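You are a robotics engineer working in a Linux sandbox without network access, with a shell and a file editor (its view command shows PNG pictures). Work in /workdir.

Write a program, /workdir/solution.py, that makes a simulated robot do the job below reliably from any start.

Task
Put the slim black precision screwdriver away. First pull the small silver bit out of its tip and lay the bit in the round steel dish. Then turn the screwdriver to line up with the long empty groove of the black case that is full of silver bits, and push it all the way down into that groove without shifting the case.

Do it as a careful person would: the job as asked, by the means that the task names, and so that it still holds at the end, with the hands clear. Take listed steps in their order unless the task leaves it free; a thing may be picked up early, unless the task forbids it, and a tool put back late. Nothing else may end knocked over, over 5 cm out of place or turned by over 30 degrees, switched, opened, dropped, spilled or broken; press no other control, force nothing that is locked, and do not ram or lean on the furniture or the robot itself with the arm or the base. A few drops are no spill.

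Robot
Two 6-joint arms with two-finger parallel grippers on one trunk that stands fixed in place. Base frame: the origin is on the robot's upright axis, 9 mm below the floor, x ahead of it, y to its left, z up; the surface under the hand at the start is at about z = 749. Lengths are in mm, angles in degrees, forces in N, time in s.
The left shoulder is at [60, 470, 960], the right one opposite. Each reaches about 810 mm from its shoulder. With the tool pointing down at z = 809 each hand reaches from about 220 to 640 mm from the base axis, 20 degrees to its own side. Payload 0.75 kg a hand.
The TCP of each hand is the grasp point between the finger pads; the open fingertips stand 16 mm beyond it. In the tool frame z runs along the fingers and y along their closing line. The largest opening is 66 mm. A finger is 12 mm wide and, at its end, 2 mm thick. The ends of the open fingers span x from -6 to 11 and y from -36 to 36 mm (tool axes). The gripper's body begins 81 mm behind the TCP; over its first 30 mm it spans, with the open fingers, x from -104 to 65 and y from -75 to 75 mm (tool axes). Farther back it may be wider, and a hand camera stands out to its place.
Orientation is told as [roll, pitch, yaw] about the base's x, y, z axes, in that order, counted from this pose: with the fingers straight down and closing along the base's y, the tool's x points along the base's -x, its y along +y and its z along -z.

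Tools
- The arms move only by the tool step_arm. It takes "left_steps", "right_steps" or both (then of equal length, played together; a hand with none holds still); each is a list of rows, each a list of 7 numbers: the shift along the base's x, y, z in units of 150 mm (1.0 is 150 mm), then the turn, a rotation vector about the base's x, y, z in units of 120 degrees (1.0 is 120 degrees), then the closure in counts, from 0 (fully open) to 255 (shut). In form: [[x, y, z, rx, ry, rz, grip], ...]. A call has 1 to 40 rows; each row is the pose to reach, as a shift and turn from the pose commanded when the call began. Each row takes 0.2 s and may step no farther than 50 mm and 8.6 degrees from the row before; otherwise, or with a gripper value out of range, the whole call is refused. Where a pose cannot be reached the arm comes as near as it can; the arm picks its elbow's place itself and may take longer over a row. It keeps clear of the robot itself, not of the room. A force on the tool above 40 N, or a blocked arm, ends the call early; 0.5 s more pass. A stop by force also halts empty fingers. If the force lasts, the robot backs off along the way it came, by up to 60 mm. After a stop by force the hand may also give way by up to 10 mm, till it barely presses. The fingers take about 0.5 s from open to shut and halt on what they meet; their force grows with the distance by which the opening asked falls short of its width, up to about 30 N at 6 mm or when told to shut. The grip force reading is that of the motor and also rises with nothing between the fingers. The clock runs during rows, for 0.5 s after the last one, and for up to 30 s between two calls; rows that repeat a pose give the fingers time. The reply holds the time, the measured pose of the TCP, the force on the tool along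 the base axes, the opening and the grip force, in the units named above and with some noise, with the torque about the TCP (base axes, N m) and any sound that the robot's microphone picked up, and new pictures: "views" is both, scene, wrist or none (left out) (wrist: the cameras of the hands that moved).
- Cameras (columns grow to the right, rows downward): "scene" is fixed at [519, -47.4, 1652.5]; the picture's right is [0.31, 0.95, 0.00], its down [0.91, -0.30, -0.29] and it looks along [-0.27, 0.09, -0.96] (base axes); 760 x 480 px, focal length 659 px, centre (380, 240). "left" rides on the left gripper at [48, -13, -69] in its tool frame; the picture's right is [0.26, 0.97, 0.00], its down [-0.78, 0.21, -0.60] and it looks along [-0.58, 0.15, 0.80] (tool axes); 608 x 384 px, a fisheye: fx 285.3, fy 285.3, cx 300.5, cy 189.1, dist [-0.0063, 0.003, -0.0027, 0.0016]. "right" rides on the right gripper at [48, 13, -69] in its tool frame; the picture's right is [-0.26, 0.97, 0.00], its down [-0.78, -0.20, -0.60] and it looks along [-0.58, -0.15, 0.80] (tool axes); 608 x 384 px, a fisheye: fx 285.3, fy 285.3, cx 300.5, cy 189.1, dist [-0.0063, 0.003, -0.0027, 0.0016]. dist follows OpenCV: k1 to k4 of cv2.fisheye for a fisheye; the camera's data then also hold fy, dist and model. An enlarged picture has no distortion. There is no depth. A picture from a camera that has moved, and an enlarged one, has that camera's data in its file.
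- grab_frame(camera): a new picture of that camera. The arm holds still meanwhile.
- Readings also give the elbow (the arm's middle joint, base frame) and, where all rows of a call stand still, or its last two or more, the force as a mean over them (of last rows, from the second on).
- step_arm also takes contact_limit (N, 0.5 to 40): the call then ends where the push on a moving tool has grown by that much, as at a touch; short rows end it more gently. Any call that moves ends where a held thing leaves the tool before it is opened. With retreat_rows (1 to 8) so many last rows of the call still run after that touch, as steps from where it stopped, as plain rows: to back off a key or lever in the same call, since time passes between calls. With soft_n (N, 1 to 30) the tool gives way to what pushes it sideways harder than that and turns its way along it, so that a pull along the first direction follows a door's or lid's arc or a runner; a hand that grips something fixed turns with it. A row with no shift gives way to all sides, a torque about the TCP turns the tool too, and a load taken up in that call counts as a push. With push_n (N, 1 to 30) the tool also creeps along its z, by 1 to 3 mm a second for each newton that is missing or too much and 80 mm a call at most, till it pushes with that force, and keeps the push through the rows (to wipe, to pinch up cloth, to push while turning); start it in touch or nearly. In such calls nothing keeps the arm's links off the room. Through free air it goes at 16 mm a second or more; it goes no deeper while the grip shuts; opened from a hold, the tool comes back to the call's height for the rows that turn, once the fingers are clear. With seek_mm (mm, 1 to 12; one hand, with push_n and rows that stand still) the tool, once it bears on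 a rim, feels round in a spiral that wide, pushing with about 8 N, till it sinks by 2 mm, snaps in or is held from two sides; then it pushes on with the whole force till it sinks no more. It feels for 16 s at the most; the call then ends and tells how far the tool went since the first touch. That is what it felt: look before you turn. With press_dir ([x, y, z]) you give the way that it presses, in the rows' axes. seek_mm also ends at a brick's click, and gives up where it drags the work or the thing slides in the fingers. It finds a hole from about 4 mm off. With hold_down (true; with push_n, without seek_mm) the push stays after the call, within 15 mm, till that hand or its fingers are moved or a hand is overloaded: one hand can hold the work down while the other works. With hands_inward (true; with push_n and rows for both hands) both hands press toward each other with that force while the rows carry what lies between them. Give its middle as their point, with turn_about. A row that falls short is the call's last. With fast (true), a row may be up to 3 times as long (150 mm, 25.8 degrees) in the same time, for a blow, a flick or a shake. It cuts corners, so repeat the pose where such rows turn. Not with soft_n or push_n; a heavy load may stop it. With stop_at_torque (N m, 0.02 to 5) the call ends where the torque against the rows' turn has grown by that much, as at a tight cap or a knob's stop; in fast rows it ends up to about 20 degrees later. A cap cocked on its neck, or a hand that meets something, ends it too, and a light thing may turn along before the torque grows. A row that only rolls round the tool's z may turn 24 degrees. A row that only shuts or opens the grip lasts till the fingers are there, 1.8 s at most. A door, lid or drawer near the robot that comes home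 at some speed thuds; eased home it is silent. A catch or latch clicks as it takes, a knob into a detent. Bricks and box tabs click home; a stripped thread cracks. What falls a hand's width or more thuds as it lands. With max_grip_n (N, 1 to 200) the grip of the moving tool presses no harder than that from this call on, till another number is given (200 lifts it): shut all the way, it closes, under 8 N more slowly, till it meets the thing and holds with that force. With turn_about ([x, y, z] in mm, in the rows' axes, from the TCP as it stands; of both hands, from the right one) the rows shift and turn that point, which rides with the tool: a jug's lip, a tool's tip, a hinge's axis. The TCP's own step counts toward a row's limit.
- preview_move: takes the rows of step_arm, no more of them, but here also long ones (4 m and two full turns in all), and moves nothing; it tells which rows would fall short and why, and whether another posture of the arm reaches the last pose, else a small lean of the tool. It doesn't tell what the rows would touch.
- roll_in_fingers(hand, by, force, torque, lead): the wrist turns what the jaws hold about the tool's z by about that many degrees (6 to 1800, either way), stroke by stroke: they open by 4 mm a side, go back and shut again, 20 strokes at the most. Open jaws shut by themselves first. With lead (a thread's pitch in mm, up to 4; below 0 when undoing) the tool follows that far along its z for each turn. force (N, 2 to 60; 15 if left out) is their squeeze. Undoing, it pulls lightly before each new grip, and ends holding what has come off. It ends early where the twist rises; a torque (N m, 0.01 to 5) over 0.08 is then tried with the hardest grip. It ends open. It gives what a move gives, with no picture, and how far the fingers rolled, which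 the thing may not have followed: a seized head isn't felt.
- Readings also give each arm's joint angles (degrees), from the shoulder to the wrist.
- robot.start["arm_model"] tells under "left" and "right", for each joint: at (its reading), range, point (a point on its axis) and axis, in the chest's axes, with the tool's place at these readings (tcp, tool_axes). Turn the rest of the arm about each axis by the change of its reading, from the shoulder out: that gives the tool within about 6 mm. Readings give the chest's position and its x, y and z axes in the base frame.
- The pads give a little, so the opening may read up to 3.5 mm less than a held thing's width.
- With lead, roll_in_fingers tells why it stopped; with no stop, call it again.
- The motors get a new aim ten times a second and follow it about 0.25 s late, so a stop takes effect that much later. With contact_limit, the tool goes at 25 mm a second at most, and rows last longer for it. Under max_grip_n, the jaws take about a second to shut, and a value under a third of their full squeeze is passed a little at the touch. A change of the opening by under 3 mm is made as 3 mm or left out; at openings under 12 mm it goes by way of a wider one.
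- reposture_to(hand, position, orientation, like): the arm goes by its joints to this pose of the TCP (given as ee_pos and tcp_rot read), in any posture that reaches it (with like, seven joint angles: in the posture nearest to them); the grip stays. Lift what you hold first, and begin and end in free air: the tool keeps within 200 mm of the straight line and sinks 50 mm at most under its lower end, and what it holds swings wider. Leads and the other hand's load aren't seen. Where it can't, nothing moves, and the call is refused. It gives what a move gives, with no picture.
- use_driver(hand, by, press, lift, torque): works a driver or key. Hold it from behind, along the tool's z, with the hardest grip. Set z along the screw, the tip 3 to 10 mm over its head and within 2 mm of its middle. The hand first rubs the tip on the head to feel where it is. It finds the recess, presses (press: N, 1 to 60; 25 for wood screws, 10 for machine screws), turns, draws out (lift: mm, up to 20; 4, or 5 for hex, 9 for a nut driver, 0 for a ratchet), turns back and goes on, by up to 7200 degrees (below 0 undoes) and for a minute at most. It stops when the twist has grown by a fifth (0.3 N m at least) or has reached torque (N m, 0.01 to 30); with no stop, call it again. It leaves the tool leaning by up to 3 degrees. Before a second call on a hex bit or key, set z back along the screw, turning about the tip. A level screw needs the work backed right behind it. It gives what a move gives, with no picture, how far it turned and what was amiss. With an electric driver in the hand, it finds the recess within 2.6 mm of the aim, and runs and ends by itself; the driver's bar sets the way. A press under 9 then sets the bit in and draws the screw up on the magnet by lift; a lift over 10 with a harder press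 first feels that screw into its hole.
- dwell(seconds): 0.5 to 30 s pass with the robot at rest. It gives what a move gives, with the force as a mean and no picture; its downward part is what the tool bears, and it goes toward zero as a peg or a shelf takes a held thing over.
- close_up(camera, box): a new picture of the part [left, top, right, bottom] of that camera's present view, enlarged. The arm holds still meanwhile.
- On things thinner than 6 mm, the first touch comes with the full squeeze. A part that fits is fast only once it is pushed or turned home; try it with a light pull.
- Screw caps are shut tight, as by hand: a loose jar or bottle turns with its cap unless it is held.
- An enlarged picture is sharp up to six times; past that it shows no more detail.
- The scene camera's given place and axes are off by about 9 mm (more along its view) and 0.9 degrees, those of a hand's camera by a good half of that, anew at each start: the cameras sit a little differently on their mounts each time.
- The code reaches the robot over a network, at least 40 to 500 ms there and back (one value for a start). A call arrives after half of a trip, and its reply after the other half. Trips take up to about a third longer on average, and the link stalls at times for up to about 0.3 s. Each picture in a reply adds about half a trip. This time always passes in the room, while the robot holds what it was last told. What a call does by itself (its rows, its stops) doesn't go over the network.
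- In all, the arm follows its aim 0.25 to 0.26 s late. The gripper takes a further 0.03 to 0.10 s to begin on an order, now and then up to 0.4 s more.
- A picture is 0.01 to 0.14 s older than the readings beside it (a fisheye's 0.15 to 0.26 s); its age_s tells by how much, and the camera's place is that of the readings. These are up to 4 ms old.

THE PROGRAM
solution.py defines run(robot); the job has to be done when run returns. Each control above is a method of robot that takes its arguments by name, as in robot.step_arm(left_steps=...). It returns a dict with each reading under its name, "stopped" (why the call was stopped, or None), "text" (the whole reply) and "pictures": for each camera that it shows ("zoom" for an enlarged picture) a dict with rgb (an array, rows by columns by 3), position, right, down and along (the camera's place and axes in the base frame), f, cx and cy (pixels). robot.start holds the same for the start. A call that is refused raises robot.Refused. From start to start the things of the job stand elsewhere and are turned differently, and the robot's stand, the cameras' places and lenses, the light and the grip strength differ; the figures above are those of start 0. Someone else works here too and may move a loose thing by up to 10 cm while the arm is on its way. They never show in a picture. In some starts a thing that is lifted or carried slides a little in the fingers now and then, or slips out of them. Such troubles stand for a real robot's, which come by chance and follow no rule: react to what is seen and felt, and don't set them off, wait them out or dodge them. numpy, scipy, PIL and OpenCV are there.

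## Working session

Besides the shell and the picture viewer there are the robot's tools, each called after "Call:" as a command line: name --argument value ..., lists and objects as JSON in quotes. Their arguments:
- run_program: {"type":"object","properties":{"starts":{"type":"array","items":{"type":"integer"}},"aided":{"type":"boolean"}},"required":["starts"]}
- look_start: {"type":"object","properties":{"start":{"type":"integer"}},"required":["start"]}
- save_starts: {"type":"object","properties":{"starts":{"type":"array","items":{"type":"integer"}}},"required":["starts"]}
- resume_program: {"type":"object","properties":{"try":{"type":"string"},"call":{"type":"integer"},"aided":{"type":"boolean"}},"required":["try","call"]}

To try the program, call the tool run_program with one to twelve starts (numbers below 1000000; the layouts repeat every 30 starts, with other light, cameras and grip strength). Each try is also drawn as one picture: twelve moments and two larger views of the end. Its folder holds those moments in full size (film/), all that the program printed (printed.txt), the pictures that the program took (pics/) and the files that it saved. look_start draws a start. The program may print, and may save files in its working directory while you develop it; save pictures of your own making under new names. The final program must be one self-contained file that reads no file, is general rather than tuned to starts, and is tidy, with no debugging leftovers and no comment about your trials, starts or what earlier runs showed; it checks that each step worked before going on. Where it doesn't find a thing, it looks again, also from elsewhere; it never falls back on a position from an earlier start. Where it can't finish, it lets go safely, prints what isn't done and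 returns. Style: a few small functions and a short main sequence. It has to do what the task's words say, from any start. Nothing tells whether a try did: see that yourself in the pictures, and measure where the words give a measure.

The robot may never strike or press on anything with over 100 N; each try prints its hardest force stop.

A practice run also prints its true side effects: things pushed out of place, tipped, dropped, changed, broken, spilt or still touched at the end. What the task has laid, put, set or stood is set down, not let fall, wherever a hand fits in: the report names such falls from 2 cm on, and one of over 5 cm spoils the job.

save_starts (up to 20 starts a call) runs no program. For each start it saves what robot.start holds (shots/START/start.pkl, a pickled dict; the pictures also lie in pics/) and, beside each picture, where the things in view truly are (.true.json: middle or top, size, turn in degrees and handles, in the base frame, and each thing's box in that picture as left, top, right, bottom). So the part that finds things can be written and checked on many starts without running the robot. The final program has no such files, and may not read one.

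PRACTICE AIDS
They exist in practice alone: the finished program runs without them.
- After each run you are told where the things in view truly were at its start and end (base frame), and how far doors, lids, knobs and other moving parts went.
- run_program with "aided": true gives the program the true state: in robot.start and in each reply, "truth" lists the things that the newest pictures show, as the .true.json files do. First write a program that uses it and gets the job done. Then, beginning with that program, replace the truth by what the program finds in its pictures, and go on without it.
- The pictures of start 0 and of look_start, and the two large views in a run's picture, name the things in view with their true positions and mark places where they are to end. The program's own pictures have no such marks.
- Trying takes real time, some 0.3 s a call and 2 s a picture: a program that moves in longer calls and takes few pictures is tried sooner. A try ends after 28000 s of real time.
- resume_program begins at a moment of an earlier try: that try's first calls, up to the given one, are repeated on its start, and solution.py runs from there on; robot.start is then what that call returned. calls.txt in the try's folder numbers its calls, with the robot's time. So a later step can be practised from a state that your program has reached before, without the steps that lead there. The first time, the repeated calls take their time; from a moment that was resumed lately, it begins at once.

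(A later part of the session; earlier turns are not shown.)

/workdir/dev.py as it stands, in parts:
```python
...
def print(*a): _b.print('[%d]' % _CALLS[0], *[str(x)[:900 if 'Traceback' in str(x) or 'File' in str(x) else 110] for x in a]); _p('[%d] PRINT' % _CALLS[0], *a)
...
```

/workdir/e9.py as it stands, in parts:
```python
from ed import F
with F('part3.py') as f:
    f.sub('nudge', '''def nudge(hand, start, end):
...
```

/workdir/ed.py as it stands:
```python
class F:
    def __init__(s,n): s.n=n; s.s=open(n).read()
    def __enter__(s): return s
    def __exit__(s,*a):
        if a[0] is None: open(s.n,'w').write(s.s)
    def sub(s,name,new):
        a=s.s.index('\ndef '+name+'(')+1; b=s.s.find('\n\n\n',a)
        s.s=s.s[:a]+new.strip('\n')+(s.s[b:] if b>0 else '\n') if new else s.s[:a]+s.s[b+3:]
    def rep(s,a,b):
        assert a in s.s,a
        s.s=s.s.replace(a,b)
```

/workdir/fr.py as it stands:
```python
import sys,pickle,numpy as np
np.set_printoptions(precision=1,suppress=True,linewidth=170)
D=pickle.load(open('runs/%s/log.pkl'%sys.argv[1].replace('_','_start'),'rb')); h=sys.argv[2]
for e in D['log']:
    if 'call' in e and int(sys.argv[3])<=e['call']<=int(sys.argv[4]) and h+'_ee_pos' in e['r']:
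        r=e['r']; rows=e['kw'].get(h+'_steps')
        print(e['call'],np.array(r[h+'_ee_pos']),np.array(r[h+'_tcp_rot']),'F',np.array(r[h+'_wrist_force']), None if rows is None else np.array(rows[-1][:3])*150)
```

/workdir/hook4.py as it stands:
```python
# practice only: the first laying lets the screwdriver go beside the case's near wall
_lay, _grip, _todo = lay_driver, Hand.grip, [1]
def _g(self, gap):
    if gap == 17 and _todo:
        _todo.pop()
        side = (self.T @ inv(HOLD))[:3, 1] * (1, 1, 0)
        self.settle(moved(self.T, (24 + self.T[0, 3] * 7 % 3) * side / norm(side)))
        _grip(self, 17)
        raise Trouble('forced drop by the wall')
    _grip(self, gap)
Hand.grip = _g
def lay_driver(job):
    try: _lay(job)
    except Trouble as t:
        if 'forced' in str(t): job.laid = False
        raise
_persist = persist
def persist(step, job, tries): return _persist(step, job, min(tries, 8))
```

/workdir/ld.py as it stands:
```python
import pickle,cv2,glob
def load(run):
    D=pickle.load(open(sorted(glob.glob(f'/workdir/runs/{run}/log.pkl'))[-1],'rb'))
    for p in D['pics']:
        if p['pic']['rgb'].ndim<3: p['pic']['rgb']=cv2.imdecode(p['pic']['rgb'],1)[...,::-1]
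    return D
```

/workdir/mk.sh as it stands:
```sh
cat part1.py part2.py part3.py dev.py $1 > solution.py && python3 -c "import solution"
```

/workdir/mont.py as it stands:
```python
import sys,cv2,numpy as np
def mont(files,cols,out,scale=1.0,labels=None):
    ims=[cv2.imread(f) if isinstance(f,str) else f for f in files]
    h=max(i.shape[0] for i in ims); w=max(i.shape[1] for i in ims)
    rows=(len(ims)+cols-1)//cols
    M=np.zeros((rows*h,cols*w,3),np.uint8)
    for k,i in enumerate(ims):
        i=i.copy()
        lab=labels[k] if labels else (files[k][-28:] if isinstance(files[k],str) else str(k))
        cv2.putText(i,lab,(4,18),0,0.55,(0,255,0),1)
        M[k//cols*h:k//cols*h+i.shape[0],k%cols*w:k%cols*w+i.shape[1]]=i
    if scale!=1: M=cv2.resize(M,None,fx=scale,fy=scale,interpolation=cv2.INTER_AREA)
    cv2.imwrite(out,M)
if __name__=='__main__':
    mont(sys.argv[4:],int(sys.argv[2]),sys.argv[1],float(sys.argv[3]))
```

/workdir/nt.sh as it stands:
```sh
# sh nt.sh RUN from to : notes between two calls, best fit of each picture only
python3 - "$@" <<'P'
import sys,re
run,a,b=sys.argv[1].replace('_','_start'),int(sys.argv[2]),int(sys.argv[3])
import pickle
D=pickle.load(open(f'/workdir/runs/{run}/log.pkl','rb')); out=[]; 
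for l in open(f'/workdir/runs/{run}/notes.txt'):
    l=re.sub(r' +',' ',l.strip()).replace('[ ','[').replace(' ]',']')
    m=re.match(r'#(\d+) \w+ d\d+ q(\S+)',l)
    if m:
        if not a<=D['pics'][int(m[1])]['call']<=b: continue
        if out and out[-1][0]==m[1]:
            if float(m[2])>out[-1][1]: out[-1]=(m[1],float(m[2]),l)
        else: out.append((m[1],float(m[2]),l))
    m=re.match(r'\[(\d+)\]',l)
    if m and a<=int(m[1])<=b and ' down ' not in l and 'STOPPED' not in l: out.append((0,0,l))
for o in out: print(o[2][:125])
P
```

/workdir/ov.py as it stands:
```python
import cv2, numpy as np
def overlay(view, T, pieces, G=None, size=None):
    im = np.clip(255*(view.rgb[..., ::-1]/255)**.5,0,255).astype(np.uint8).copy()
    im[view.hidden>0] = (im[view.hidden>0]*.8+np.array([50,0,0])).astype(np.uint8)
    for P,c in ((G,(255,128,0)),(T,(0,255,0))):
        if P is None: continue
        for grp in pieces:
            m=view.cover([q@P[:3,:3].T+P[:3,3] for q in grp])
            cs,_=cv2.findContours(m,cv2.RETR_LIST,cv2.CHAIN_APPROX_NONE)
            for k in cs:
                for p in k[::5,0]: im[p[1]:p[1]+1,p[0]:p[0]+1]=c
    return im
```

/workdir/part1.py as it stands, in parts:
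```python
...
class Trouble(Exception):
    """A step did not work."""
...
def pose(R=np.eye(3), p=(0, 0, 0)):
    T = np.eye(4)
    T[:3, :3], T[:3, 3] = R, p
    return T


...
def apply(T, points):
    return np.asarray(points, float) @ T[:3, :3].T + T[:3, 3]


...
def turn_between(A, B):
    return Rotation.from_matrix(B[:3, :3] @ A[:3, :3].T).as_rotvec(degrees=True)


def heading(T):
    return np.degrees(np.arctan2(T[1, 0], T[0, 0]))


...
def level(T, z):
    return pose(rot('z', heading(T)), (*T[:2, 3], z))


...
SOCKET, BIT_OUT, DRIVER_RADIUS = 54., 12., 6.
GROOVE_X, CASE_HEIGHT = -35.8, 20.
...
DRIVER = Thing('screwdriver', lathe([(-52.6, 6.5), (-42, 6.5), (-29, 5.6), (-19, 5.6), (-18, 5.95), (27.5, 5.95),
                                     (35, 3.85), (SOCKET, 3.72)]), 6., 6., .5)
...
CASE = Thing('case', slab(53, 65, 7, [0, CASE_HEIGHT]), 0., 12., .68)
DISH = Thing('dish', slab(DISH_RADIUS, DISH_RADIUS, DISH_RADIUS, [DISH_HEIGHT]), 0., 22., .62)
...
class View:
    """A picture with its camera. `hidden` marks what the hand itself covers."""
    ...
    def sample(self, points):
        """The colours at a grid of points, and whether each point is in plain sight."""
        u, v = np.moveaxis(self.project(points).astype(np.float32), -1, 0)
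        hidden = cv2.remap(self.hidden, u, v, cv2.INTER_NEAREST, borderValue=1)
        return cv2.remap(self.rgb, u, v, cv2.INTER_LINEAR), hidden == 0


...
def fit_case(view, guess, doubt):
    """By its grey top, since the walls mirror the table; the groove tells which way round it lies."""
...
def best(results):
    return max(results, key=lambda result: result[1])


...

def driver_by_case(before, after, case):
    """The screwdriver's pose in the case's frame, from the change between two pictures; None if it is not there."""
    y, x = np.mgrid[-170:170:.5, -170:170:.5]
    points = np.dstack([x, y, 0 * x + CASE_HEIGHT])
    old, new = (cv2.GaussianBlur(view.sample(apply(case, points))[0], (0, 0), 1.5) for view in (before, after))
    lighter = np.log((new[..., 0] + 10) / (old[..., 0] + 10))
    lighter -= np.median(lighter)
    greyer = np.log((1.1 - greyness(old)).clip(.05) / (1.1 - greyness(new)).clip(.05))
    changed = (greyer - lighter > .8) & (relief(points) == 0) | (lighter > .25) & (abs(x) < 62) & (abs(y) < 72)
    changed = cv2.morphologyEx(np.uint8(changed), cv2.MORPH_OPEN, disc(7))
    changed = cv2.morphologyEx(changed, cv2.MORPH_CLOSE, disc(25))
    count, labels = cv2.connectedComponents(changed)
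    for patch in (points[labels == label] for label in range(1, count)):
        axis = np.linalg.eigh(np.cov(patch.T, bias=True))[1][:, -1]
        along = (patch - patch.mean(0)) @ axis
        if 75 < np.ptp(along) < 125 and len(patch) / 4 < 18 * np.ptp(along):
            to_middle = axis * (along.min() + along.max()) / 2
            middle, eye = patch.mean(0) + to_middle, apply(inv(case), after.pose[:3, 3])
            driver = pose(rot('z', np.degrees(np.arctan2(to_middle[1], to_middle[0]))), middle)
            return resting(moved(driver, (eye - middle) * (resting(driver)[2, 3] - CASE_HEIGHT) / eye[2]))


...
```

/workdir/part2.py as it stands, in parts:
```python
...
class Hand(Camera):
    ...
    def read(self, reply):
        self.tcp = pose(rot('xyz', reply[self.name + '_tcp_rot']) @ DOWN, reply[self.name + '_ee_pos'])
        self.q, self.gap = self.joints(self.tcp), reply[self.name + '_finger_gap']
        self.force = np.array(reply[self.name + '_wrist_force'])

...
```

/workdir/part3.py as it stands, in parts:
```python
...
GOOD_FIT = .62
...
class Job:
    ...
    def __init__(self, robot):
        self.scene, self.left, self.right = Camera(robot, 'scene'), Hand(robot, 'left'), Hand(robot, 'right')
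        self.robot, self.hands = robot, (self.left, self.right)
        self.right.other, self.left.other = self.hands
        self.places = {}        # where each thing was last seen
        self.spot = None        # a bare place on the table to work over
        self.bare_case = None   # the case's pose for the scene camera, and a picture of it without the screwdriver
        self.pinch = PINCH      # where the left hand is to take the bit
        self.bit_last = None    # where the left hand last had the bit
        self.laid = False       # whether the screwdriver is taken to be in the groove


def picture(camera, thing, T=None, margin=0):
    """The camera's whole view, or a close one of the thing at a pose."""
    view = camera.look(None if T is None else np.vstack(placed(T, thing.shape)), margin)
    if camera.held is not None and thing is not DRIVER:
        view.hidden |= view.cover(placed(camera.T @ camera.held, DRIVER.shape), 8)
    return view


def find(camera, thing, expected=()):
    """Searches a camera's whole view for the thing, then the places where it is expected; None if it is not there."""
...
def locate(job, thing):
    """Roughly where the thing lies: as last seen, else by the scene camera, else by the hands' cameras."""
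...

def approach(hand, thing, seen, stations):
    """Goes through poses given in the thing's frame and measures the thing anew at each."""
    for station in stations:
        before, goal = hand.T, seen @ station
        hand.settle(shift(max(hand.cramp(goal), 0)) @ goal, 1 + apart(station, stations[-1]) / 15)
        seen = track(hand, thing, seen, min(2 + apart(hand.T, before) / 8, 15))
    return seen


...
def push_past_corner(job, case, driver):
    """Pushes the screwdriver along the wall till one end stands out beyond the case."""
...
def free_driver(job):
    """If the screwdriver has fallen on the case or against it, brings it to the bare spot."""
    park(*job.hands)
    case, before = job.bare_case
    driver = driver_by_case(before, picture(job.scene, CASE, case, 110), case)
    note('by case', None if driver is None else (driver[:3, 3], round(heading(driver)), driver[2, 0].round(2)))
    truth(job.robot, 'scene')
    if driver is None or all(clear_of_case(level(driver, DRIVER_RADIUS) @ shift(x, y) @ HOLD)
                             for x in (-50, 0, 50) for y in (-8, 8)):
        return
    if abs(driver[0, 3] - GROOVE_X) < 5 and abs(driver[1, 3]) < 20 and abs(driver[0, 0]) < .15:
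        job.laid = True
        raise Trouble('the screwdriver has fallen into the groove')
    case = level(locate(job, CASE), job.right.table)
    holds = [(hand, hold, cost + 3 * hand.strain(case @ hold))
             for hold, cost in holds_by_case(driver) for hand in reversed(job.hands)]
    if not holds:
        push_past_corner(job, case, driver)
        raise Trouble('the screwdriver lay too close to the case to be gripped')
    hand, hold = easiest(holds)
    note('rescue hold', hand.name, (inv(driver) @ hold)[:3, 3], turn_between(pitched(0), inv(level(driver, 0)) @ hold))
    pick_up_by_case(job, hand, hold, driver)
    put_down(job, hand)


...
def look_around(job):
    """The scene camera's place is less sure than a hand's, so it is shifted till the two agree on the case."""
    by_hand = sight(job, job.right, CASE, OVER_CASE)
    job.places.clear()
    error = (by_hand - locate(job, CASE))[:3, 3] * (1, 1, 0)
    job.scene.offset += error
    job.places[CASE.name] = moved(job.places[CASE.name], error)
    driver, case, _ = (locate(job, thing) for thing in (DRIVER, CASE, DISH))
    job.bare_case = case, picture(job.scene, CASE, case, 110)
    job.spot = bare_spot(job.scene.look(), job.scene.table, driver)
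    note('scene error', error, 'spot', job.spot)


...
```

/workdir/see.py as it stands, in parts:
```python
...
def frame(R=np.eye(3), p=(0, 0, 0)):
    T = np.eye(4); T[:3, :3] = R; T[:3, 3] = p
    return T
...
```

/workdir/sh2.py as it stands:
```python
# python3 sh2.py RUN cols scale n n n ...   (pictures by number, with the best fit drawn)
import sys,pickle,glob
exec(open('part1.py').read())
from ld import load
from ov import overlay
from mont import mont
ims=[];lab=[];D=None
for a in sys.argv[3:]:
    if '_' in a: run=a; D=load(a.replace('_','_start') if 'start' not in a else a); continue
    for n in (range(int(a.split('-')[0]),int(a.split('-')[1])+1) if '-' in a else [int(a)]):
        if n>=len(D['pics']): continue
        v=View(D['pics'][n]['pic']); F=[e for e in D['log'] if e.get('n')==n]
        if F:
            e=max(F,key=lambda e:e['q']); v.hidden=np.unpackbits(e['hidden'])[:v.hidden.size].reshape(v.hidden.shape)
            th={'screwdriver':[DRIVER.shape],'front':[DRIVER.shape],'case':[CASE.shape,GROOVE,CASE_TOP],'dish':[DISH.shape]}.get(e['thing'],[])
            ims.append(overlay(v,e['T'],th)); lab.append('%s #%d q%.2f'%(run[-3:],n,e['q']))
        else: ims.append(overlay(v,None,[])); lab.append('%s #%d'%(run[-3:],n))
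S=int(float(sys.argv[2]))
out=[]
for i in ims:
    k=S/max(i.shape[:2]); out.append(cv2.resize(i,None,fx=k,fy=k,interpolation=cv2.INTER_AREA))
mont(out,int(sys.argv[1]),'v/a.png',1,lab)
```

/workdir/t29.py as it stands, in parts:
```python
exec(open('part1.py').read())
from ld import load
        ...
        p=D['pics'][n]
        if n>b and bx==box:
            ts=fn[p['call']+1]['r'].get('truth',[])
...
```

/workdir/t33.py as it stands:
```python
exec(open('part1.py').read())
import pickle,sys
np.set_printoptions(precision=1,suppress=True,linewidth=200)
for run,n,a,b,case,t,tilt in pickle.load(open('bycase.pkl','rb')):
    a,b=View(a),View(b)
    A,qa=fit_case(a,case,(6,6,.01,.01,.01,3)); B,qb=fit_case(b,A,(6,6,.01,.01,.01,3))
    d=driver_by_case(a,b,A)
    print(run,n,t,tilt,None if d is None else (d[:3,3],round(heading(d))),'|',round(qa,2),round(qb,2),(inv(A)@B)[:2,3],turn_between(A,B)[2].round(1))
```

```bash
cd /workdir && sed -i "s#if n>b and bx==box:#if n>b and bx==box and p['call']+1 in fn:#" t29.py; python3 t29.py; python3 t33.py | tail -n +16
```

```text
53
044_start131 44 [-60.8  -0.8   6. ] 91 (array([-60.2,  -0.8,   6. ]), 89) | 0.97 0.89 [-0.3  0. ] 0.0
044_start131 52 [-60.8 -49.1   6. ] 91 (array([-59.8, -50.1,   6. ]), 92) | 0.97 0.92 [-0.2 -0. ] -0.2
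044_start131 62 [-64.  -55.4   6. ] 91 None | 0.97 0.97 [2.6 6.2] -0.1
044_start131 80 [-65.4 -57.1   6. ] 91 None | 0.97 0.97 [2.9 9.4] 0.5
044_start134 21 [ 21.4 131.8   6. ] 91 (array([ 23.7, 133.8,   6. ]), 25) | 0.98 0.98 [0. 0.] -0.0
044_start134 46 [-90.   16.2   7. ] 91 (array([-89.9,  16.6,   6. ]), 95) | 0.98 0.98 [-0. -0.] -0.0
044_start134 52 [-114.    76.7    7. ] 91 (array([-114.8,   77.2,    6. ]), 124) | 0.98 0.98 [-0. -0.] -0.0
044_start134 59 [-109.    83.7    7. ] 91 (array([-109.3,   84. ,    6. ]), 123) | 0.98 0.98 [-0. -0.] -0.0
044_start134 80 [-129.8   73.4    7. ] 91 (array([-130.5,   73.7,    6. ]), 41) | 0.98 0.98 [-0.  0.] -0.0
044_start134 89 [-68.4 -25.    7. ] 91 (array([-67.9, -24.4,   6. ]), 96) | 0.98 0.98 [-0.2 -0. ] -0.1
046_start115 39 [-60.7  -2.1   7. ] 91 (array([-57.1,  -1.8,   6. ]), 89) | 0.94 0.94 [-0.4 -0. ] -0.1
046_start118 44 [-62.   -2.4   6. ] 91 (array([-61.8,  -3.3,   6. ]), 89) | 0.97 0.96 [-1.7 -0.1] -0.1
046_start128 42 [-67.2   0.3   7. ] 91 (array([-67.3,   0.7,   6. ]), 90) | 0.94 0.94 [-0. -0.] -0.0
046_start128 50 [-105.    43.2    7. ] 91 (array([-104.9,   43.3,    6. ]), 128) | 0.94 0.95 [ 0. -0.] 0.0
046_start131 61 [-63.9   2.4   6. ] 91 (array([-62.1,   1.8,   6. ]), 90) | 0.97 0.95 [-0.4 -0. ] 0.1
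046_start131 69 [-58.5  50.5   6. ] 91 (array([-59.1,  50. ,   6. ]), 89) | 0.97 0.92 [-0.2  0. ] 0.1
047_start115 39 [-62.9  -4.5   7. ] 91 (array([-60.3,  -4.3,   6. ]), 92) | 0.94 0.93 [-1.1  0. ] 0.1
047_start115 44 [-98.5  73.6   7. ] 91 (array([-101. ,   57.5,    6. ]), 119) | 0.94 0.93 [ 2.1 -7.9] 4.0
047_start115 51 [-105.9   59.9    7. ] 91 (array([-101.1,   57.6,    6. ]), 118) | 0.94 0.93 [ 4.1 -2.3] -0.3
047_start138 30 [-99.2  -9.    6. ] 91 (array([-100. ,   -8.7,    6. ]), 52) | 0.98 0.98 [-0.1 -0. ] 0.1
047_start138 59 [-61.8  -1.6   7. ] 91 (array([-61.1,  -2.1,   6. ]), 89) | 0.98 0.98 [-1.6  0.1] 0.4
047_start138 67 [-88.6  52.4   7. ] 91 (array([-88.5,  53.5,   6. ]), 123) | 0.98 0.98 [-0.4  0.8] 0.1
047_start138 81 [-131.9   25.3    7. ] 91 (array([-131.3,   27.7,    6. ]), 33) | 0.98 0.98 [-0.3  0.8] -0.1
047_start79 48 [-59.   -0.2   7. ] 91 (array([-58.8,  -1.4,   6. ]), 89) | 0.92 0.93 [-1.6  0.2] 0.3
047_start79 56 [-58.7  48.3   7. ] 91 (array([-58.3,  47.1,   6. ]), 91) | 0.92 0.92 [0.5 0.6] 0.4
048_start112 56 [-63.   -1.4   7. ] 91 (array([-63.2,  -5.6,   6. ]), -89) | 0.96 0.92 [-4.7 -0.1] -0.1
048_start112 64 [-62.2  74.    7. ] 91 None | 0.96 0.09 [ 4.  -3.9] 0.7
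048_start112 71 [-65.4  70.1   7. ] 91 None | 0.96 0.13 [ 5.7 -4.5] 1.6
048_start112 78 [-68.7  64.6   7. ] 91 None | 0.96 0.09 [5.1 3.5] 2.7
048_start112 85 [-88.8  58.    7. ] 91 (array([-80.9, -12.3,   6. ]), 88) | 0.96 0.11 [8.2 1.9] 2.0
048_start115 39 [-88.   -0.8   7. ] 91 (array([-87.9,   0.2,   6. ]), 83) | 0.94 0.95 [-0.2 -0. ] -0.1
048_start118 45 [-83.1  -2.1   6. ] 91 (array([-86.3,  -2. ,   6. ]), 87) | 0.97 0.97 [-3.2 -1.8] -1.6
048_start118 52 [-112.6   61.2    6. ] 91 (array([-114.5,   62. ,    6. ]), 115) | 0.97 0.97 [-3.2 -1.7] -1.6
048_start120 46 [-61.3  -0.3   7. ] 91 (array([-62.7,  -1.1,   6. ]), 89) | 1.0 0.9 [-1.5  0.1] 0.2
048_start120 51 [-58.1  47.4   6. ] 91 (array([-61. ,  47.9,   6. ]), 88) | 1.0 0.95 [-1.1  0.4] 0.4
048_start124 45 [-61.1   0.2   7. ] 91 (array([-57.7,   0.3,   6. ]), 91) | 0.91 0.89 [-0.3  0. ] -0.1
048_start124 53 [-61.1 -45.    7. ] 91 (array([-58.5, -45.7,   6. ]), -94) | 0.91 0.89 [-0.2 -0. ] -0.2
048_start134 43 [-65.2  -0.6   7. ] 91 None | 0.98 0.98 [-3.  -0.3] -0.2
```

```bash
cd /workdir && cat > e10.py <<'EOF'
from ed import F
with F('part1.py') as f:
    f.rep('''def driver_by_case(before, after, case):
    """The screwdriver's pose in the case's frame, from the change between two pictures; None if it is not there."""
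    y, x = np.mgrid[-170:170:.5, -170:170:.5]
    points = np.dstack([x, y, 0 * x + CASE_HEIGHT])
    old, new = (cv2.GaussianBlur(view.sample(apply(case, points))[0], (0, 0), 1.5) for view in (before, after))
''', '''def driver_by_case(before, after):
    """The screwdriver's pose from the change between two pictures, all in the case's frame; None if it is not there."""
    y, x = np.mgrid[-170:170:.5, -170:170:.5]
    points = np.dstack([x, y, 0 * x + CASE_HEIGHT])
    old, new = (cv2.GaussianBlur(view.sample(points)[0], (0, 0), 1.5) for view in (before, after))
''')
    f.rep('middle, eye = patch.mean(0) + to_middle, apply(inv(case), after.pose[:3, 3])', 'middle, eye = patch.mean(0) + to_middle, after.pose[:3, 3]')
with F('part3.py') as f:
    f.rep('''        self.bare_case = None   # the case's pose for the scene camera, and a picture of it without the screwdriver
''', '''        self.scene_case = None  # the case's pose for the scene camera
        self.bare_case = None   # that camera's picture of the case without the screwdriver
''')
    f.rep('''def approach(hand, thing, seen, stations):''', '''def case_from_above(job):
    """The scene camera's picture of the case and the table around it, placed in the case's frame."""
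    view = picture(job.scene, CASE, job.scene_case, 110)
    T, quality = best(fit_case(view, job.scene_case, (by, by, .01, .01, .01, by / 2)) for by in (2, 6, 20))
    if quality < GOOD_FIT:
        job.scene_case = next(T for T in (find(job.scene, CASE), job.scene_case) if T is not None)
        raise Trouble('the scene camera does not see the case where it was')
    job.scene_case, view.pose = T, inv(T) @ view.pose
    return view


def approach(hand, thing, seen, stations):''')
    f.rep('''    case, before = job.bare_case
    driver = driver_by_case(before, picture(job.scene, CASE, case, 110), case)
''', '''    driver = driver_by_case(job.bare_case, case_from_above(job))
''')
    f.rep("abs(driver[0, 3] - GROOVE_X) < 5 and", "abs(driver[0, 3] - GROOVE_X) < 8 and")
    f.rep('''    case = level(locate(job, CASE), job.right.table)
''', '''    case = level(job.scene_case, job.right.table)
''')
    f.rep('''    if not holds:
        push_past_corner(job, case, driver)
        raise''', '''    if not holds:
        if driver[2, 3] < DRIVER_RADIUS + 1:
            push_past_corner(job, case, driver)
        raise''')
    f.rep('''    driver, case, _ = (locate(job, thing) for thing in (DRIVER, CASE, DISH))
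    job.bare_case = case, picture(job.scene, CASE, case, 110)
''', '''    driver, job.scene_case, _ = (locate(job, thing) for thing in (DRIVER, CASE, DISH))
    job.bare_case = case_from_above(job)
''')
EOF
python3 e10.py; cat > t33.py <<'EOF'
exec(open('part1.py').read())
import pickle,sys
np.set_printoptions(precision=1,suppress=True,linewidth=200)
for run,n,a,b,case,t,tilt in pickle.load(open('bycase.pkl','rb')):
    a,b=View(a),View(b)
    f=lambda v,c: best(fit_case(v,c,(by,by,.01,.01,.01,by/2)) for by in (2,6,20))
    A,qa=f(a,case); B,qb=f(b,A); a.pose=inv(A)@a.pose; b.pose=inv(B)@b.pose
    d=driver_by_case(a,b)
    if d is None or norm(d[:3,3]-t)>2 or qb<.85: print(run,n,t,tilt,None if d is None else (d[:3,3]-t,round(heading(d))),'|',round(qa,2),round(qb,2),(inv(A)@B)[:2,3],turn_between(A,B)[2].round(1))
EOF
python3 t33.py
```

```text
031_start31 40 [ -12.5 -130.9    7. ] 91 (array([-1.6, -1. , -1. ]), 48) | 0.98 0.98 [-0. -0.] 0.0
033_start54 33 [-36.1 -10.4  19. ] 98 (array([-0.4,  0.1,  0. ]), 89) | 0.98 0.8 [-0.1  0.3] -0.2
033_start55 30 [-35.2  -7.3  18. ] 98 (array([-1.3,  0.1,  0.6]), 94) | 0.91 0.8 [-0.4 -0. ] -0.0
033_start68 29 [-47.7  -8.   26. ] 91 (array([-0.2, -0.3,  0. ]), 91) | 0.99 0.76 [0.4 0. ] 0.1
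033_start70 31 [ -7.  -75.8  22. ] 72 (array([-2. ,  0. ,  9.3]), 87) | 0.92 0.91 [-0.1 -0.1] -0.0
034_start54 43 [   3.2 -143.8    7. ] 91 (array([ 2.8,  4.5, -1. ]), 51) | 0.98 0.98 [-0.  0.] 0.0
034_start55 29 [-63.2  18.4   7. ] 91 (array([ 2.1,  0.8, -1. ]), 86) | 0.91 0.93 [-0.4 -0. ] 0.2
034_start55 33 [-61.6  67.2   6. ] 91 (array([1.8, 1.2, 0. ]), 87) | 0.91 0.91 [-0.2 -0. ] 0.3
034_start70 29 [ -4.1 -78.   22. ] 73 (array([-2. , -0.7,  8.4]), 93) | 0.92 0.91 [ 0.  -0.4] 0.2
044_start131 62 [-64.  -55.4   6. ] 91 (array([ 2. , -0.8,  0. ]), 92) | 0.97 0.98 [2.6 6.1] -0.1
044_start131 80 [-65.4 -57.1   6. ] 91 (array([ 2.4, -1.6,  0. ]), 91) | 0.97 0.97 [2.9 9.4] 0.5
044_start134 21 [ 21.4 131.8   6. ] 91 (array([2.3, 2. , 0. ]), 25) | 0.98 0.98 [0. 0.] -0.0
046_start115 39 [-60.7  -2.1   7. ] 91 (array([ 3.8,  0.3, -1. ]), 89) | 0.94 0.94 [-0.4 -0. ] -0.0
046_start131 61 [-63.9   2.4   6. ] 91 (array([ 2. , -0.4,  0. ]), 90) | 0.97 0.95 [-0.4 -0. ] 0.1
047_start115 39 [-62.9  -4.5   7. ] 91 (array([ 2.9,  0.7, -1. ]), 92) | 0.94 0.93 [-1.1  0. ] 0.1
047_start115 44 [-98.5  73.6   7. ] 91 (array([ 264.9, -138.9,   -1. ]), 104) | 0.94 0.93 [ 2.1 -7.8] 3.6
048_start118 45 [-83.1  -2.1   6. ] 91 (array([ -59.2, -150.4,    0. ]), 140) | 0.97 0.97 [-3.1 -1.7] -1.3
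048_start118 52 [-112.6   61.2    6. ] 91 (array([ -29.7, -213.7,    0. ]), 140) | 0.97 0.97 [-3.1 -1.7] -1.3
048_start124 45 [-61.1   0.2   7. ] 91 (array([ 3.6,  0.1, -1. ]), 91) | 0.91 0.89 [-0.3  0. ] -0.0
048_start124 53 [-61.1 -45.    7. ] 91 (array([ 2.9, -0.9, -1. ]), -94) | 0.91 0.89 [-0.2 -0. ] -0.2
```

```bash
cd /workdir && cat > e11.py <<'EOF'
from ed import F
with F('part1.py') as f:
    f.rep('''    for patch in (points[labels == label] for label in range(1, count)):
''', '''    for patch in sorted((points[labels == label] for label in range(1, count)), key=lambda patch: norm(patch.mean(0))):
''')
EOF
python3 e11.py; python3 t33.py | tail -7; sh mk.sh hook4.py;  cat part1.py part3.py | awk 'length>120' | grep -v 'note('
```

```text
044_start134 21 [ 21.4 131.8   6. ] 91 (array([2.3, 2. , 0. ]), 25) | 0.98 0.98 [0. 0.] -0.0
046_start115 39 [-60.7  -2.1   7. ] 91 (array([ 3.8,  0.3, -1. ]), 89) | 0.94 0.94 [-0.4 -0. ] -0.0
046_start131 61 [-63.9   2.4   6. ] 91 (array([ 2. , -0.4,  0. ]), 90) | 0.97 0.95 [-0.4 -0. ] 0.1
047_start115 39 [-62.9  -4.5   7. ] 91 (array([ 2.9,  0.7, -1. ]), 92) | 0.94 0.93 [-1.1  0. ] 0.1
047_start115 44 [-98.5  73.6   7. ] 91 (array([-0.4, -2. , -1. ]), 115) | 0.94 0.93 [ 2.1 -7.8] 3.6
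048_start124 45 [-61.1   0.2   7. ] 91 (array([ 3.6,  0.1, -1. ]), 91) | 0.91 0.89 [-0.3  0. ] -0.0
048_start124 53 [-61.1 -45.    7. ] 91 (array([ 2.9, -0.9, -1. ]), -94) | 0.91 0.89 [-0.2 -0. ] -0.2
```

Call:
run_program --starts '[134,112,115,106,127]' --aided true

```text
start 134: the program ran to its end; ended at 438 s after 308 calls; force stops 0; side effects: none; picture: runs/049_start134/film.png
truly, at the start (base frame, mm): precision screwdriver middle [531.0, 39.0, 739.0], turned 1.0 degrees; steel parts dish middle [400.0, 321.0, 748.0], turned -99.0 degrees; bit case groove top [428.0, -99.0, 740.0], turned 161.0 degrees; nut socket bit middle [431.0, -155.0, 754.0], turned 161.0 degrees; nut socket bit middle [444.0, -160.0, 754.0], turned 161.0 degrees; thick hex bit middle [434.0, -145.0, 754.0], turned 161.0 degrees; thin hex bit middle [438.0, -134.0, 754.0], turned 161.0 degrees; nut socket bit middle [458.0, -164.0, 754.0], turned 161.0 degrees; thick hex bit middle [448.0, -149.0, 754.0], turned 161.0 degrees; thin hex bit middle [451.0, -139.0, 754.0], turned 161.0 degrees; flat-tip bit middle [441.0, -124.0, 754.0], turned 161.0 degrees; thick hex bit middle [462.0, -154.0, 754.0], turned 161.0 degrees; nut socket bit middle [472.0, -169.0, 754.0], turned 161.0 degrees; pointed bit middle [445.0, -114.0, 754.0], turned 161.0 degrees; flat-tip bit middle [455.0, -129.0, 754.0], turned 161.0 degrees; nut socket bit middle [448.0, -104.0, 754.0], turned 161.0 degrees
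truly, at the end (base frame, mm): precision screwdriver middle [438.0, -102.0, 746.0], turned -16.0 degrees; steel parts dish middle [400.0, 321.0, 748.0], turned -99.0 degrees; bit case groove top [437.0, -102.0, 740.0], turned 164.0 degrees; nut socket bit middle [443.0, -158.0, 754.0], turned 164.0 degrees
truly, parts that move: checker test button slides from 0 (shut) to 2 (open) mm: -0 at the start, -0 to -0 on the way, -0 at the end; charger start button slides from 0 (shut) to 2 (open) mm: -0 at the start, -0 to -0 on the way, -0 at the end; kitchen scale tare button slides from 0 (shut) to 2 (open) mm: -0 at the start, -0 to -0 on the way, -0 at the end
[153] stow_driver: forced drop by the wall
[188] stow_driver: the right hand missed the screwdriver

start 112: the program ran to its end; ended at 586 s after 366 calls; force stops 0; side effects: none; picture: runs/049_start112/film.png
truly, at the start (base frame, mm): precision screwdriver middle [445.0, 47.0, 753.0], turned 0.0 degrees; steel parts dish middle [267.0, 247.0, 761.0], turned -57.0 degrees; bit case groove top [339.0, -90.0, 753.0], turned 160.0 degrees; nut socket bit middle [395.0, -166.0, 768.0], turned 160.0 degrees; nut socket bit middle [382.0, -161.0, 768.0], turned 160.0 degrees; nut socket bit middle [368.0, -156.0, 768.0], turned 160.0 degrees; nut socket bit middle [354.0, -151.0, 767.0], turned 160.0 degrees; thick hex bit middle [358.0, -140.0, 768.0], turned 160.0 degrees; nut socket bit middle [341.0, -146.0, 768.0], turned 160.0 degrees; nut socket bit middle [387.0, -105.0, 767.0], turned 160.0 degrees; thick hex bit middle [344.0, -135.0, 768.0], turned 160.0 degrees; thin hex bit middle [348.0, -125.0, 768.0], turned 160.0 degrees; nut socket bit middle [373.0, -100.0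, 767.0], turned 160.0 degrees; nut socket bit middle [359.0, -95.0, 767.0], turned 160.0 degrees; bit case middle [373.0, -102.0, 756.0], turned 160.0 degrees; pointed bit middle [375.0, -54.0, 768.0], turned 160.0 degrees
truly, at the end (base frame, mm): precision screwdriver middle [338.0, -92.0, 760.0], turned 160.0 degrees; steel parts dish middle [267.0, 247.0, 761.0], turned -57.0 degrees; bit case groove top [339.0, -90.0, 753.0], turned 160.0 degrees; cross-head bit middle [264.0, 244.0, 762.0], turned 162.0 degrees; pliers middle [560.0, -559.0, 754.0], turned 95.0 degrees; motor driver board middle [578.0, 396.0, 752.0], turned -5.0 degrees; nut socket bit middle [382.0, -161.0, 767.0], turned 160.0 degrees; nut socket bit middle [396.0, -166.0, 767.0], turned 160.0 degrees; nut socket bit middle [369.0, -156.0, 767.0], turned 160.0 degrees; nut socket bit middle [355.0, -151.0, 767.0], turned 160.0 degrees; nut socket bit middle [341.0, -146.0, 768.0], turned 160.0 degrees; kitchen scale tare button middle [525.0, -242.0, 766.0], slid to -0.0 (shut 0.0, open 2.0); thick hex bit middle [386.0, -150.0, 768.0], turned 160.0 degrees; thick hex bit middle [400.0, -155.0, 768.0], turned 160.0 degrees; thick hex bit middle [372.0, -146.0, 768.0], turned 160.0 degrees; thick hex bit middle [359.0, -141.0, 768.0], turned 160.0 degrees
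truly, parts that move: kitchen scale tare button slides from 0 (shut) to 2 (open) mm: -0 at the start, -0 to -0 on the way, -0 at the end; dial turns from 0 (shut) to 355 (open) degrees: 0 at the start, 0 to 0 on the way, 0 at the end; checker test button slides from 0 (shut) to 2 (open) mm: -0 at the start, -0 to -0 on the way, -0 at the end; charger start button slides from 0 (shut) to 2 (open) mm: -0 at the start, -0 to -0 on the way, -0 at the end
[46] pull_bit: the left arm was stopped: stopped in row 7 (left hand): the held thing left the tool; the commanded 
[153] stow_driver: forced drop by the wall
[192] stow_driver: the screwdriver lay too close to the case to be gripped
[231] stow_driver: the right arm was stopped: stopped in row 4 (right hand): the held thing left the tool; the comma

start 115: the program ran to its end; ended at 402 s after 284 calls; force stops 0; side effects: none; picture: runs/049_start115/film.png
truly, at the start (base frame, mm): precision screwdriver middle [504.0, -41.0, 754.0], turned 0.0 degrees; steel parts dish middle [372.0, 215.0, 763.0], turned -76.0 degrees; bit case groove top [397.0, -177.0, 755.0], turned 159.0 degrees; nut socket bit middle [439.0, -248.0, 769.0], turned 160.0 degrees; nut socket bit middle [453.0, -253.0, 769.0], turned 160.0 degrees; nut socket bit middle [426.0, -243.0, 769.0], turned 160.0 degrees; nut socket bit middle [412.0, -238.0, 769.0], turned 160.0 degrees; nut socket bit middle [399.0, -233.0, 769.0], turned 160.0 degrees; thick hex bit middle [443.0, -238.0, 769.0], turned 160.0 degrees; thick hex bit middle [457.0, -243.0, 769.0], turned 160.0 degrees; thick hex bit middle [430.0, -233.0, 769.0], turned 160.0 degrees; thick hex bit middle [416.0, -228.0, 769.0], turned 160.0 degrees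; thin hex bit middle [447.0, -228.0, 769.0], turned 160.0 degrees; thin hex bit middle [461.0, -233.0, 769.0], turned 160.0 degrees; thin hex bit middle [433.0, -223.0, 769.0], turned 160.0 degrees; thick hex bit middle [402.0, -223.0, 769.0], turned 160.0 degrees
truly, at the end (base frame, mm): precision screwdriver middle [412.0, -177.0, 761.0], turned -17.0 degrees; steel parts dish middle [371.0, 215.0, 763.0], turned -76.0 degrees; bit case groove top [414.0, -177.0, 755.0], turned 161.0 degrees; nut socket bit middle [417.0, -233.0, 769.0], turned 161.0 degrees; cross-head bit middle [370.0, 212.0, 764.0], turned 171.0 degrees; nut socket bit middle [431.0, -238.0, 769.0], turned 161.0 degrees; nut socket bit middle [444.0, -242.0, 769.0], turned 161.0 degrees; nut socket bit middle [458.0, -247.0, 769.0], turned 161.0 degrees; thick hex bit middle [434.0, -227.0, 769.0], turned 161.0 degrees; nut socket bit middle [472.0, -252.0, 769.0], turned 161.0 degrees; thick hex bit middle [448.0, -232.0, 769.0], turned 161.0 degrees; thin hex bit middle [424.0, -212.0, 769.0], turned 161.0 degrees; thick hex bit middle [462.0, -237.0, 769.0], turned 161.0 degrees; thin hex bit middle [438.0, -217.0, 769.0], turned 161.0 degrees; thick hex bit middle [476.0, -241.0, 769.0], turned 161.0 degrees; thin hex bit middle [452.0, -222.0, 769.0], turned 161.0 degrees
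truly, parts that move: kitchen scale tare button slides from 0 (shut) to 2 (open) mm: -0 at the start, -0 to -0 on the way, -0 at the end; checker test button slides from 0 (shut) to 2 (open) mm: -0 at the start, -0 to -0 on the way, -0 at the end; charger start button slides from 0 (shut) to 2 (open) mm: -0 at the start, -0 to -0 on the way, -0 at the end
[126] stow_driver: forced drop by the wall
[176] stow_driver: the right hand missed the screwdriver

start 106: the program ran to its end; ended at 477 s after 337 calls; force stops 0; side effects: none; picture: runs/049_start106/film.png
truly, at the start (base frame, mm): precision screwdriver middle [440.0, 112.0, 743.0], turned 7.0 degrees; steel parts dish middle [354.0, 344.0, 751.0], turned 117.0 degrees; bit case groove top [351.0, -37.0, 744.0], turned 167.0 degrees; nut socket bit middle [402.0, -102.0, 758.0], turned 167.0 degrees; nut socket bit middle [388.0, -98.0, 758.0], turned 167.0 degrees; nut socket bit middle [416.0, -105.0, 758.0], turned 167.0 degrees; nut socket bit middle [374.0, -95.0, 758.0], turned 167.0 degrees; nut socket bit middle [360.0, -92.0, 758.0], turned 167.0 degrees; thick hex bit middle [405.0, -91.0, 758.0], turned 167.0 degrees; thick hex bit middle [391.0, -88.0, 758.0], turned 167.0 degrees; thick hex bit middle [419.0, -94.0, 758.0], turned 167.0 degrees; thick hex bit middle [376.0, -85.0, 758.0], turned 167.0 degrees; thin hex bit middle [407.0, -81.0, 758.0], turned 167.0 degrees; thin hex bit middle [393.0, -77.0, 758.0], turned 167.0 degrees; thin hex bit middle [421.0, -84.0, 758.0], turned 167.0 degrees; thick hex bit middle [362.0, -81.0, 758.0], turned 167.0 degrees
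truly, at the end (base frame, mm): precision screwdriver middle [350.0, -41.0, 750.0], turned -14.0 degrees; steel parts dish middle [354.0, 344.0, 751.0], turned 117.0 degrees; bit case groove top [351.0, -37.0, 744.0], turned 167.0 degrees; cross-head bit middle [352.0, 339.0, 752.0], turned -175.0 degrees; motor driver board middle [530.0, 475.0, 742.0], turned 2.0 degrees; soldering iron stand middle [572.0, 566.0, 760.0], turned 2.0 degrees; solder reel middle [538.0, 671.0, 749.0], turned 22.0 degrees; soldering iron middle [604.0, 567.0, 771.0], turned 5.0 degrees; pliers middle [627.0, -475.0, 744.0], turned 102.0 degrees
truly, parts that move: checker test button slides from 0 (shut) to 2 (open) mm: -0 at the start, -0 to -0 on the way, -0 at the end; charger start button slides from 0 (shut) to 2 (open) mm: -0 at the start, -0 to -0 on the way, -0 at the end
[159] stow_driver: forced drop by the wall
[201] stow_driver: the screwdriver lay too close to the case to be gripped

start 127: the program ran to its end; ended at 751 s after 448 calls; force stops 0; side effects: none; picture: runs/049_start127/film.png
truly, at the start (base frame, mm): precision screwdriver middle [464.0, 27.0, 753.0], turned 2.0 degrees; steel parts dish middle [454.0, 287.0, 762.0], turned 119.0 degrees; bit case groove top [364.0, -114.0, 754.0], turned 162.0 degrees; nut socket bit middle [368.0, -169.0, 768.0], turned 162.0 degrees; nut socket bit middle [382.0, -174.0, 768.0], turned 162.0 degrees; nut socket bit middle [395.0, -178.0, 768.0], turned 162.0 degrees; nut socket bit middle [409.0, -183.0, 768.0], turned 162.0 degrees; thick hex bit middle [371.0, -159.0, 768.0], turned 162.0 degrees; thick hex bit middle [385.0, -163.0, 768.0], turned 162.0 degrees; thick hex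 bit middle [399.0, -168.0, 768.0], turned 162.0 degrees; nut socket bit middle [423.0, -187.0, 768.0], turned 162.0 degrees; thin hex bit middle [374.0, -149.0, 768.0], turned 162.0 degrees; thin hex bit middle [388.0, -153.0, 768.0], turned 162.0 degrees; thick hex bit middle [413.0, -172.0, 768.0], turned 162.0 degrees; thin hex bit middle [402.0, -157.0, 768.0], turned 162.0 degrees; thick hex bit middle [426.0, -177.0, 768.0], turned 162.0 degrees
truly, at the end (base frame, mm): precision screwdriver middle [364.0, -114.0, 760.0], turned -18.0 degrees; steel parts dish middle [454.0, 287.0, 762.0], turned 119.0 degrees; bit case groove top [363.0, -113.0, 754.0], turned 162.0 degrees; cross-head bit middle [457.0, 283.0, 762.0], turned 177.0 degrees; brass tip cleaner middle [581.0, 642.0, 760.0], turned -3.0 degrees; nut socket bit middle [368.0, -169.0, 768.0], turned 162.0 degrees; nut socket bit middle [381.0, -173.0, 768.0], turned 162.0 degrees; nut socket bit middle [395.0, -178.0, 768.0], turned 162.0 degrees; nut socket bit middle [409.0, -182.0, 768.0], turned 162.0 degrees; nut socket bit middle [423.0, -187.0, 768.0], turned 162.0 degrees; motor driver board middle [583.0, 382.0, 752.0], turned -3.0 degrees; thick hex bit middle [371.0, -158.0, 768.0], turned 162.0 degrees; pliers middle [604.0, -573.0, 755.0], turned 97.0 degrees; thick hex bit middle [385.0, -163.0, 768.0], turned 162.0 degrees; thick hex bit middle [399.0, -167.0, 768.0], turned 162.0 degrees; thick hex bit middle [412.0, -172.0, 768.0], turned 162.0 degrees
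truly, parts that move: checker test button slides from 0 (shut) to 2 (open) mm: -0 at the start, -0 to -0 on the way, -0 at the end; charger start button slides from 0 (shut) to 2 (open) mm: -0 at the start, -0 to -0 on the way, -0 at the end
[87] pull_bit: the right arm was stopped: stopped in row 4 (right hand): the held thing left the tool; the commande
[122] pull_bit: the right arm was stopped: stopped in row 4 (right hand): the held thing left the tool; the commande
[153] pull_bit: the right arm was stopped: stopped in row 4 (right hand): the held thing left the tool; the commande
[271] stow_driver: forced drop by the wall
[334] stow_driver: the right arm was stopped: stopped in row 4 (right hand): the held thing left the tool; the comma
[360] stow_driver: the right arm was stopped: stopped in row 4 (right hand): the held thing left the tool; the comma
```

```bash
cd /workdir && sh nt.sh 049_134 153 194 | cut -c1-130;  python3 fr.py 049_134 right 176 189; echo; sh nt.sh 049_115 126 182 | cut -c1-130;  python3 fr.py 049_115 right 160 177; sh nt.sh 049_127 271 340 | grep -v '#'
```

```text
[153] PRINT stow_driver: forced drop by the wall
[157] by case (array([-66.9, -0.9, 6.]), 86, np.float64(0.0))
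[158] TRUE [-0.3 31.6 7.] 91 groove [427. -99. 161.]
[158] rescue hold right [-32. -1.1 -2.9] [-19.9 -14.8 2.6]
#45 case d12 q0.80 [472.2 -111.4 724.7] [7.7 1.1 -5.5] [-0.6 -2.7 0.1]
#47 case d12 q0.82 [472.2 -111.4 724.7] [4.6 -6.6 -5.5] [-0.5 -2.6 0.1]
#51 case d12 q0.86 [468.6 -96.1 733.8] [-9.6 -13.2 -18.4] [0.7 -1.8 1.2]
#52 case d12 q0.90 [462.9 -93.5 731.8] [-5.7 2.6 -2.] [0.6 0.6 0.7]
#53 case d6 q0.95 [463. -94. 730.9] [0.1 -0.5 -1.] [0.3 -0.3 -0.1]
[188] PRINT stow_driver: the right hand missed the screwdriver
[192] by case (array([-166.2, -22.3, 6.]), -96, np.float64(0.0))
[193] TRUE [-32.7 132.1 7.] 91 groove [437. -102. 164.]
176 [ 359.4 -115.4  780.2] [-21.1 -15.7  73.5] F [-6.6 -8.4  6.7] [ 12.7   6.  -30.5]
177 [ 361.5 -111.9  783.3] [-21.2 -15.6  74. ] F [-3.1 -4.9 -2.4] [ 3.3  5.4 12.1]
178 [ 362.9 -113.6  783.5] [-21.8 -15.5  73.9] F [ 3.8  7.9 -2.6] [-1.  -3.6 -2.3]
179 [ 362.3 -112.8  783. ] [-21.4 -15.8  73.6] F [ 4.1  7.9 -2.3] [-1.2  0.2 -0.6]
180 [ 361.6 -114.1  782.3] [-21.4 -15.7  73.6] F [ 5.3  7.3 -0.9] [-1.3  0.1 -0.6]
182 [ 377.3 -106.9  757.2] [-21.4 -15.7  73.8] F [-7.6 -8.   7.8] [ 19.3   6.4 -31.1]
183 [ 379.6 -105.6  758.7] [-21.8 -16.3  73.3] F [-3.9 -7.1 -2. ] [ 2.5  4.9 10.8]
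184 [ 377.9 -106.   756.1] [-21.7 -16.   74.2] F [0.7 3.1 5.5] [ -6.8  -7.4 -15.7]
185 [ 377.7 -106.8  754.2] [-21.8 -16.   74.2] F [-0.4  2.4  8.1] [-0.6 -1.2 -2.9]
186 [ 377.5 -106.8  753.9] [-22.  -16.2  74.4] F [-0.8  3.3 14.1] [-0.8 -1.2 -3. ]
187 [ 376.4 -107.3  752. ] [-21.8 -15.9  74.6] F [ 0.6  1.6 -2.9] [ 4.8  7.1 15.3]
188 [ 381.3 -109.4  754.7] [-22.3 -16.   74.5] F [3.8 1.2 0.9] [-1.1 -0.5 -1.9]
189 [ 381.3 -109.4  754.7] [-22.3 -16.   74.5] F [4.1 1.9 0.3] None

[126] PRINT stow_driver: forced drop by the wall
[130] by case (array([-51.4, -2. , 26.]), 92, np.float64(0.0))
[131] TRUE [-1.4 16.7 26.] 91 groove [391. -175. 158.]
[131] rescue hold right [0. 0. -6.] [0. 0. -0.]
#46 case d12 q0.70 [434. -194.3 740.2] [2.5 2.2 -7.6] [-2.5 -2.9 4.1]
#49 case d12 q0.77 [433.1 -194.3 741.3] [4.3 -13. -28.5] [-4.6 -4.1 -2.3]
#51 case d12 q0.67 [434.9 -185.5 733.] [6.4 3.5 -14.8] [1.8 -2.4 5.2]
#54 case d12 q0.66 [435.1 -185.3 732.4] [2. 9. -15.4] [2.3 -2.2 1.7]
#56 case d12 q0.77 [434.3 -192.8 731.4] [0.9 -7.2 5.6] [0.3 -3.3 4.1]
#59 case d12 q0.77 [434.3 -192.8 731.5] [1.2 1.4 -16.4] [0.4 -3.3 0.5]
#61 case d7 q0.37 [441.3 -178.9 734.2] [7. 13.9 2.8] [-2.1 0.1 1.]
[176] PRINT stow_driver: the right hand missed the screwdriver
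[180] by case (array([-139. , 4.5, 6.]), 82, np.float64(0.0))
[181] TRUE [2.5 103.4 7.] 91 groove [414. -177. 161.]
160 [ 373.8 -183.   840.5] [-2.8 -1.  75.5] F [-10.  -10.3   1.2] [2.1 3.1 1.3]
161 [ 375.7 -181.4  842.6] [-2.8 -1.2 75.2] F [-3.3 -2.6 -2.3] [ 3.8  2.1 10.3]
162 [ 372.5 -183.2  840.5] [-2.4 -1.  75.2] F [ 6.8  7.6 -0.1] [-5.8 -3.6 -5.7]
163 [ 374.5 -182.2  839.7] [-2.7 -1.5 75. ] F [-5.6 -3.7  3.6] [ 3.   0.9 -6. ]
164 [ 373.5 -182.4  840.8] [-2.4 -1.  75. ] F [-4.5 -3.4 -4.3] [-0.1  2.3 10.8]
165 [ 373.6 -182.3  840.9] [-2.4 -1.  75. ] F [ 1.   1.3 -1.9] [-0.1 -1.  -2.2]
166 [ 375.3 -180.6  844.5] [-2.9 -1.8 75.3] F [11.5 10.4 -4.1] [0.7 0.7 7.7]
168 [ 375.2 -182.2  806.4] [-2.6 -1.4 75.4] F [0.1 1.7 5.1] [ -1.5  -5.3 -53.9]
169 [ 377.2 -181.2  806.7] [-2.7 -1.2 75.3] F [-8.2 -9.6  3.3] [4.6 5.1 4.1]
171 [ 381.8 -177.3  783.2] [-2.9 -1.9 75.2] F [-7.  -5.   9.8] [  5.4   2.9 -26.5]
172 [ 382.4 -177.2  783.2] [-2.9 -1.8 75.2] F [-11.1  -7.7  10.9] [-1.1 -2.1 -3.5]
173 [ 382.5 -177.1  783.1] [-2.9 -1.7 75.2] F [-1.6 -0.3 15.9] [-3.5 -2.9 -4.8]
174 [ 382.7 -177.1  782.9] [-2.9 -1.8 75.2] F [ 0.6  2.3 23.2] [-2.8 -3.1 -6.9]
175 [ 384.5 -178.   783.3] [-3.1 -1.7 75.2] F [-8.  -7.1  5.2] [ 5.8  6.8 15.2]
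176 [ 384.1 -177.8  783.3] [-3.1 -1.7 75.2] F [-7.7 -6.1  5.9] [ 1.8 -0.9  0.4]
177 [ 384.1 -177.8  783.3] [-3.1 -1.6 75.2] F [-6.6 -6.6  6.4] None
[271] PRINT stow_driver: forced drop by the wall
[275] by case (array([-93.8, 1. , 6.]), 84, np.float64(0.0))
[276] TRUE [0.4 56.9 6.] 91 groove [363. -114. 162.]
[278] handover right [0. -5. 0.]
[296] at grasp [-8.7 0.2 -8.] want [-8. 0. -5.6] [3.3 5.7 18.4]
[332] at grasp [-8. -0.2 -4.8] want [-8. 0. -3.9] [2.4 10.4 12.9]
[334] PRINT stow_driver: the right arm was stopped: stopped in row 4 (right hand): the held thing left the tool; the commande
[339] by case (array([-111.3, 145.5, 6.]), 37, np.float64(0.0))
[340] TRUE [146.3 73.8 6.] 91 groove [363. -114. 162.]
```

```bash
cd /workdir && python3 sh2.py 3 560 049_134 51 52 53 && cp v/a.png v/b.png && python3 sh2.py 3 560 049_115 59 60 61 && python3 -c "
import cv2,numpy as np
a,b=cv2.imread('v/b.png'),cv2.imread('v/a.png'); cv2.imwrite('v/c.png',np.vstack([a,b]))"
```

```text
(no output)
```

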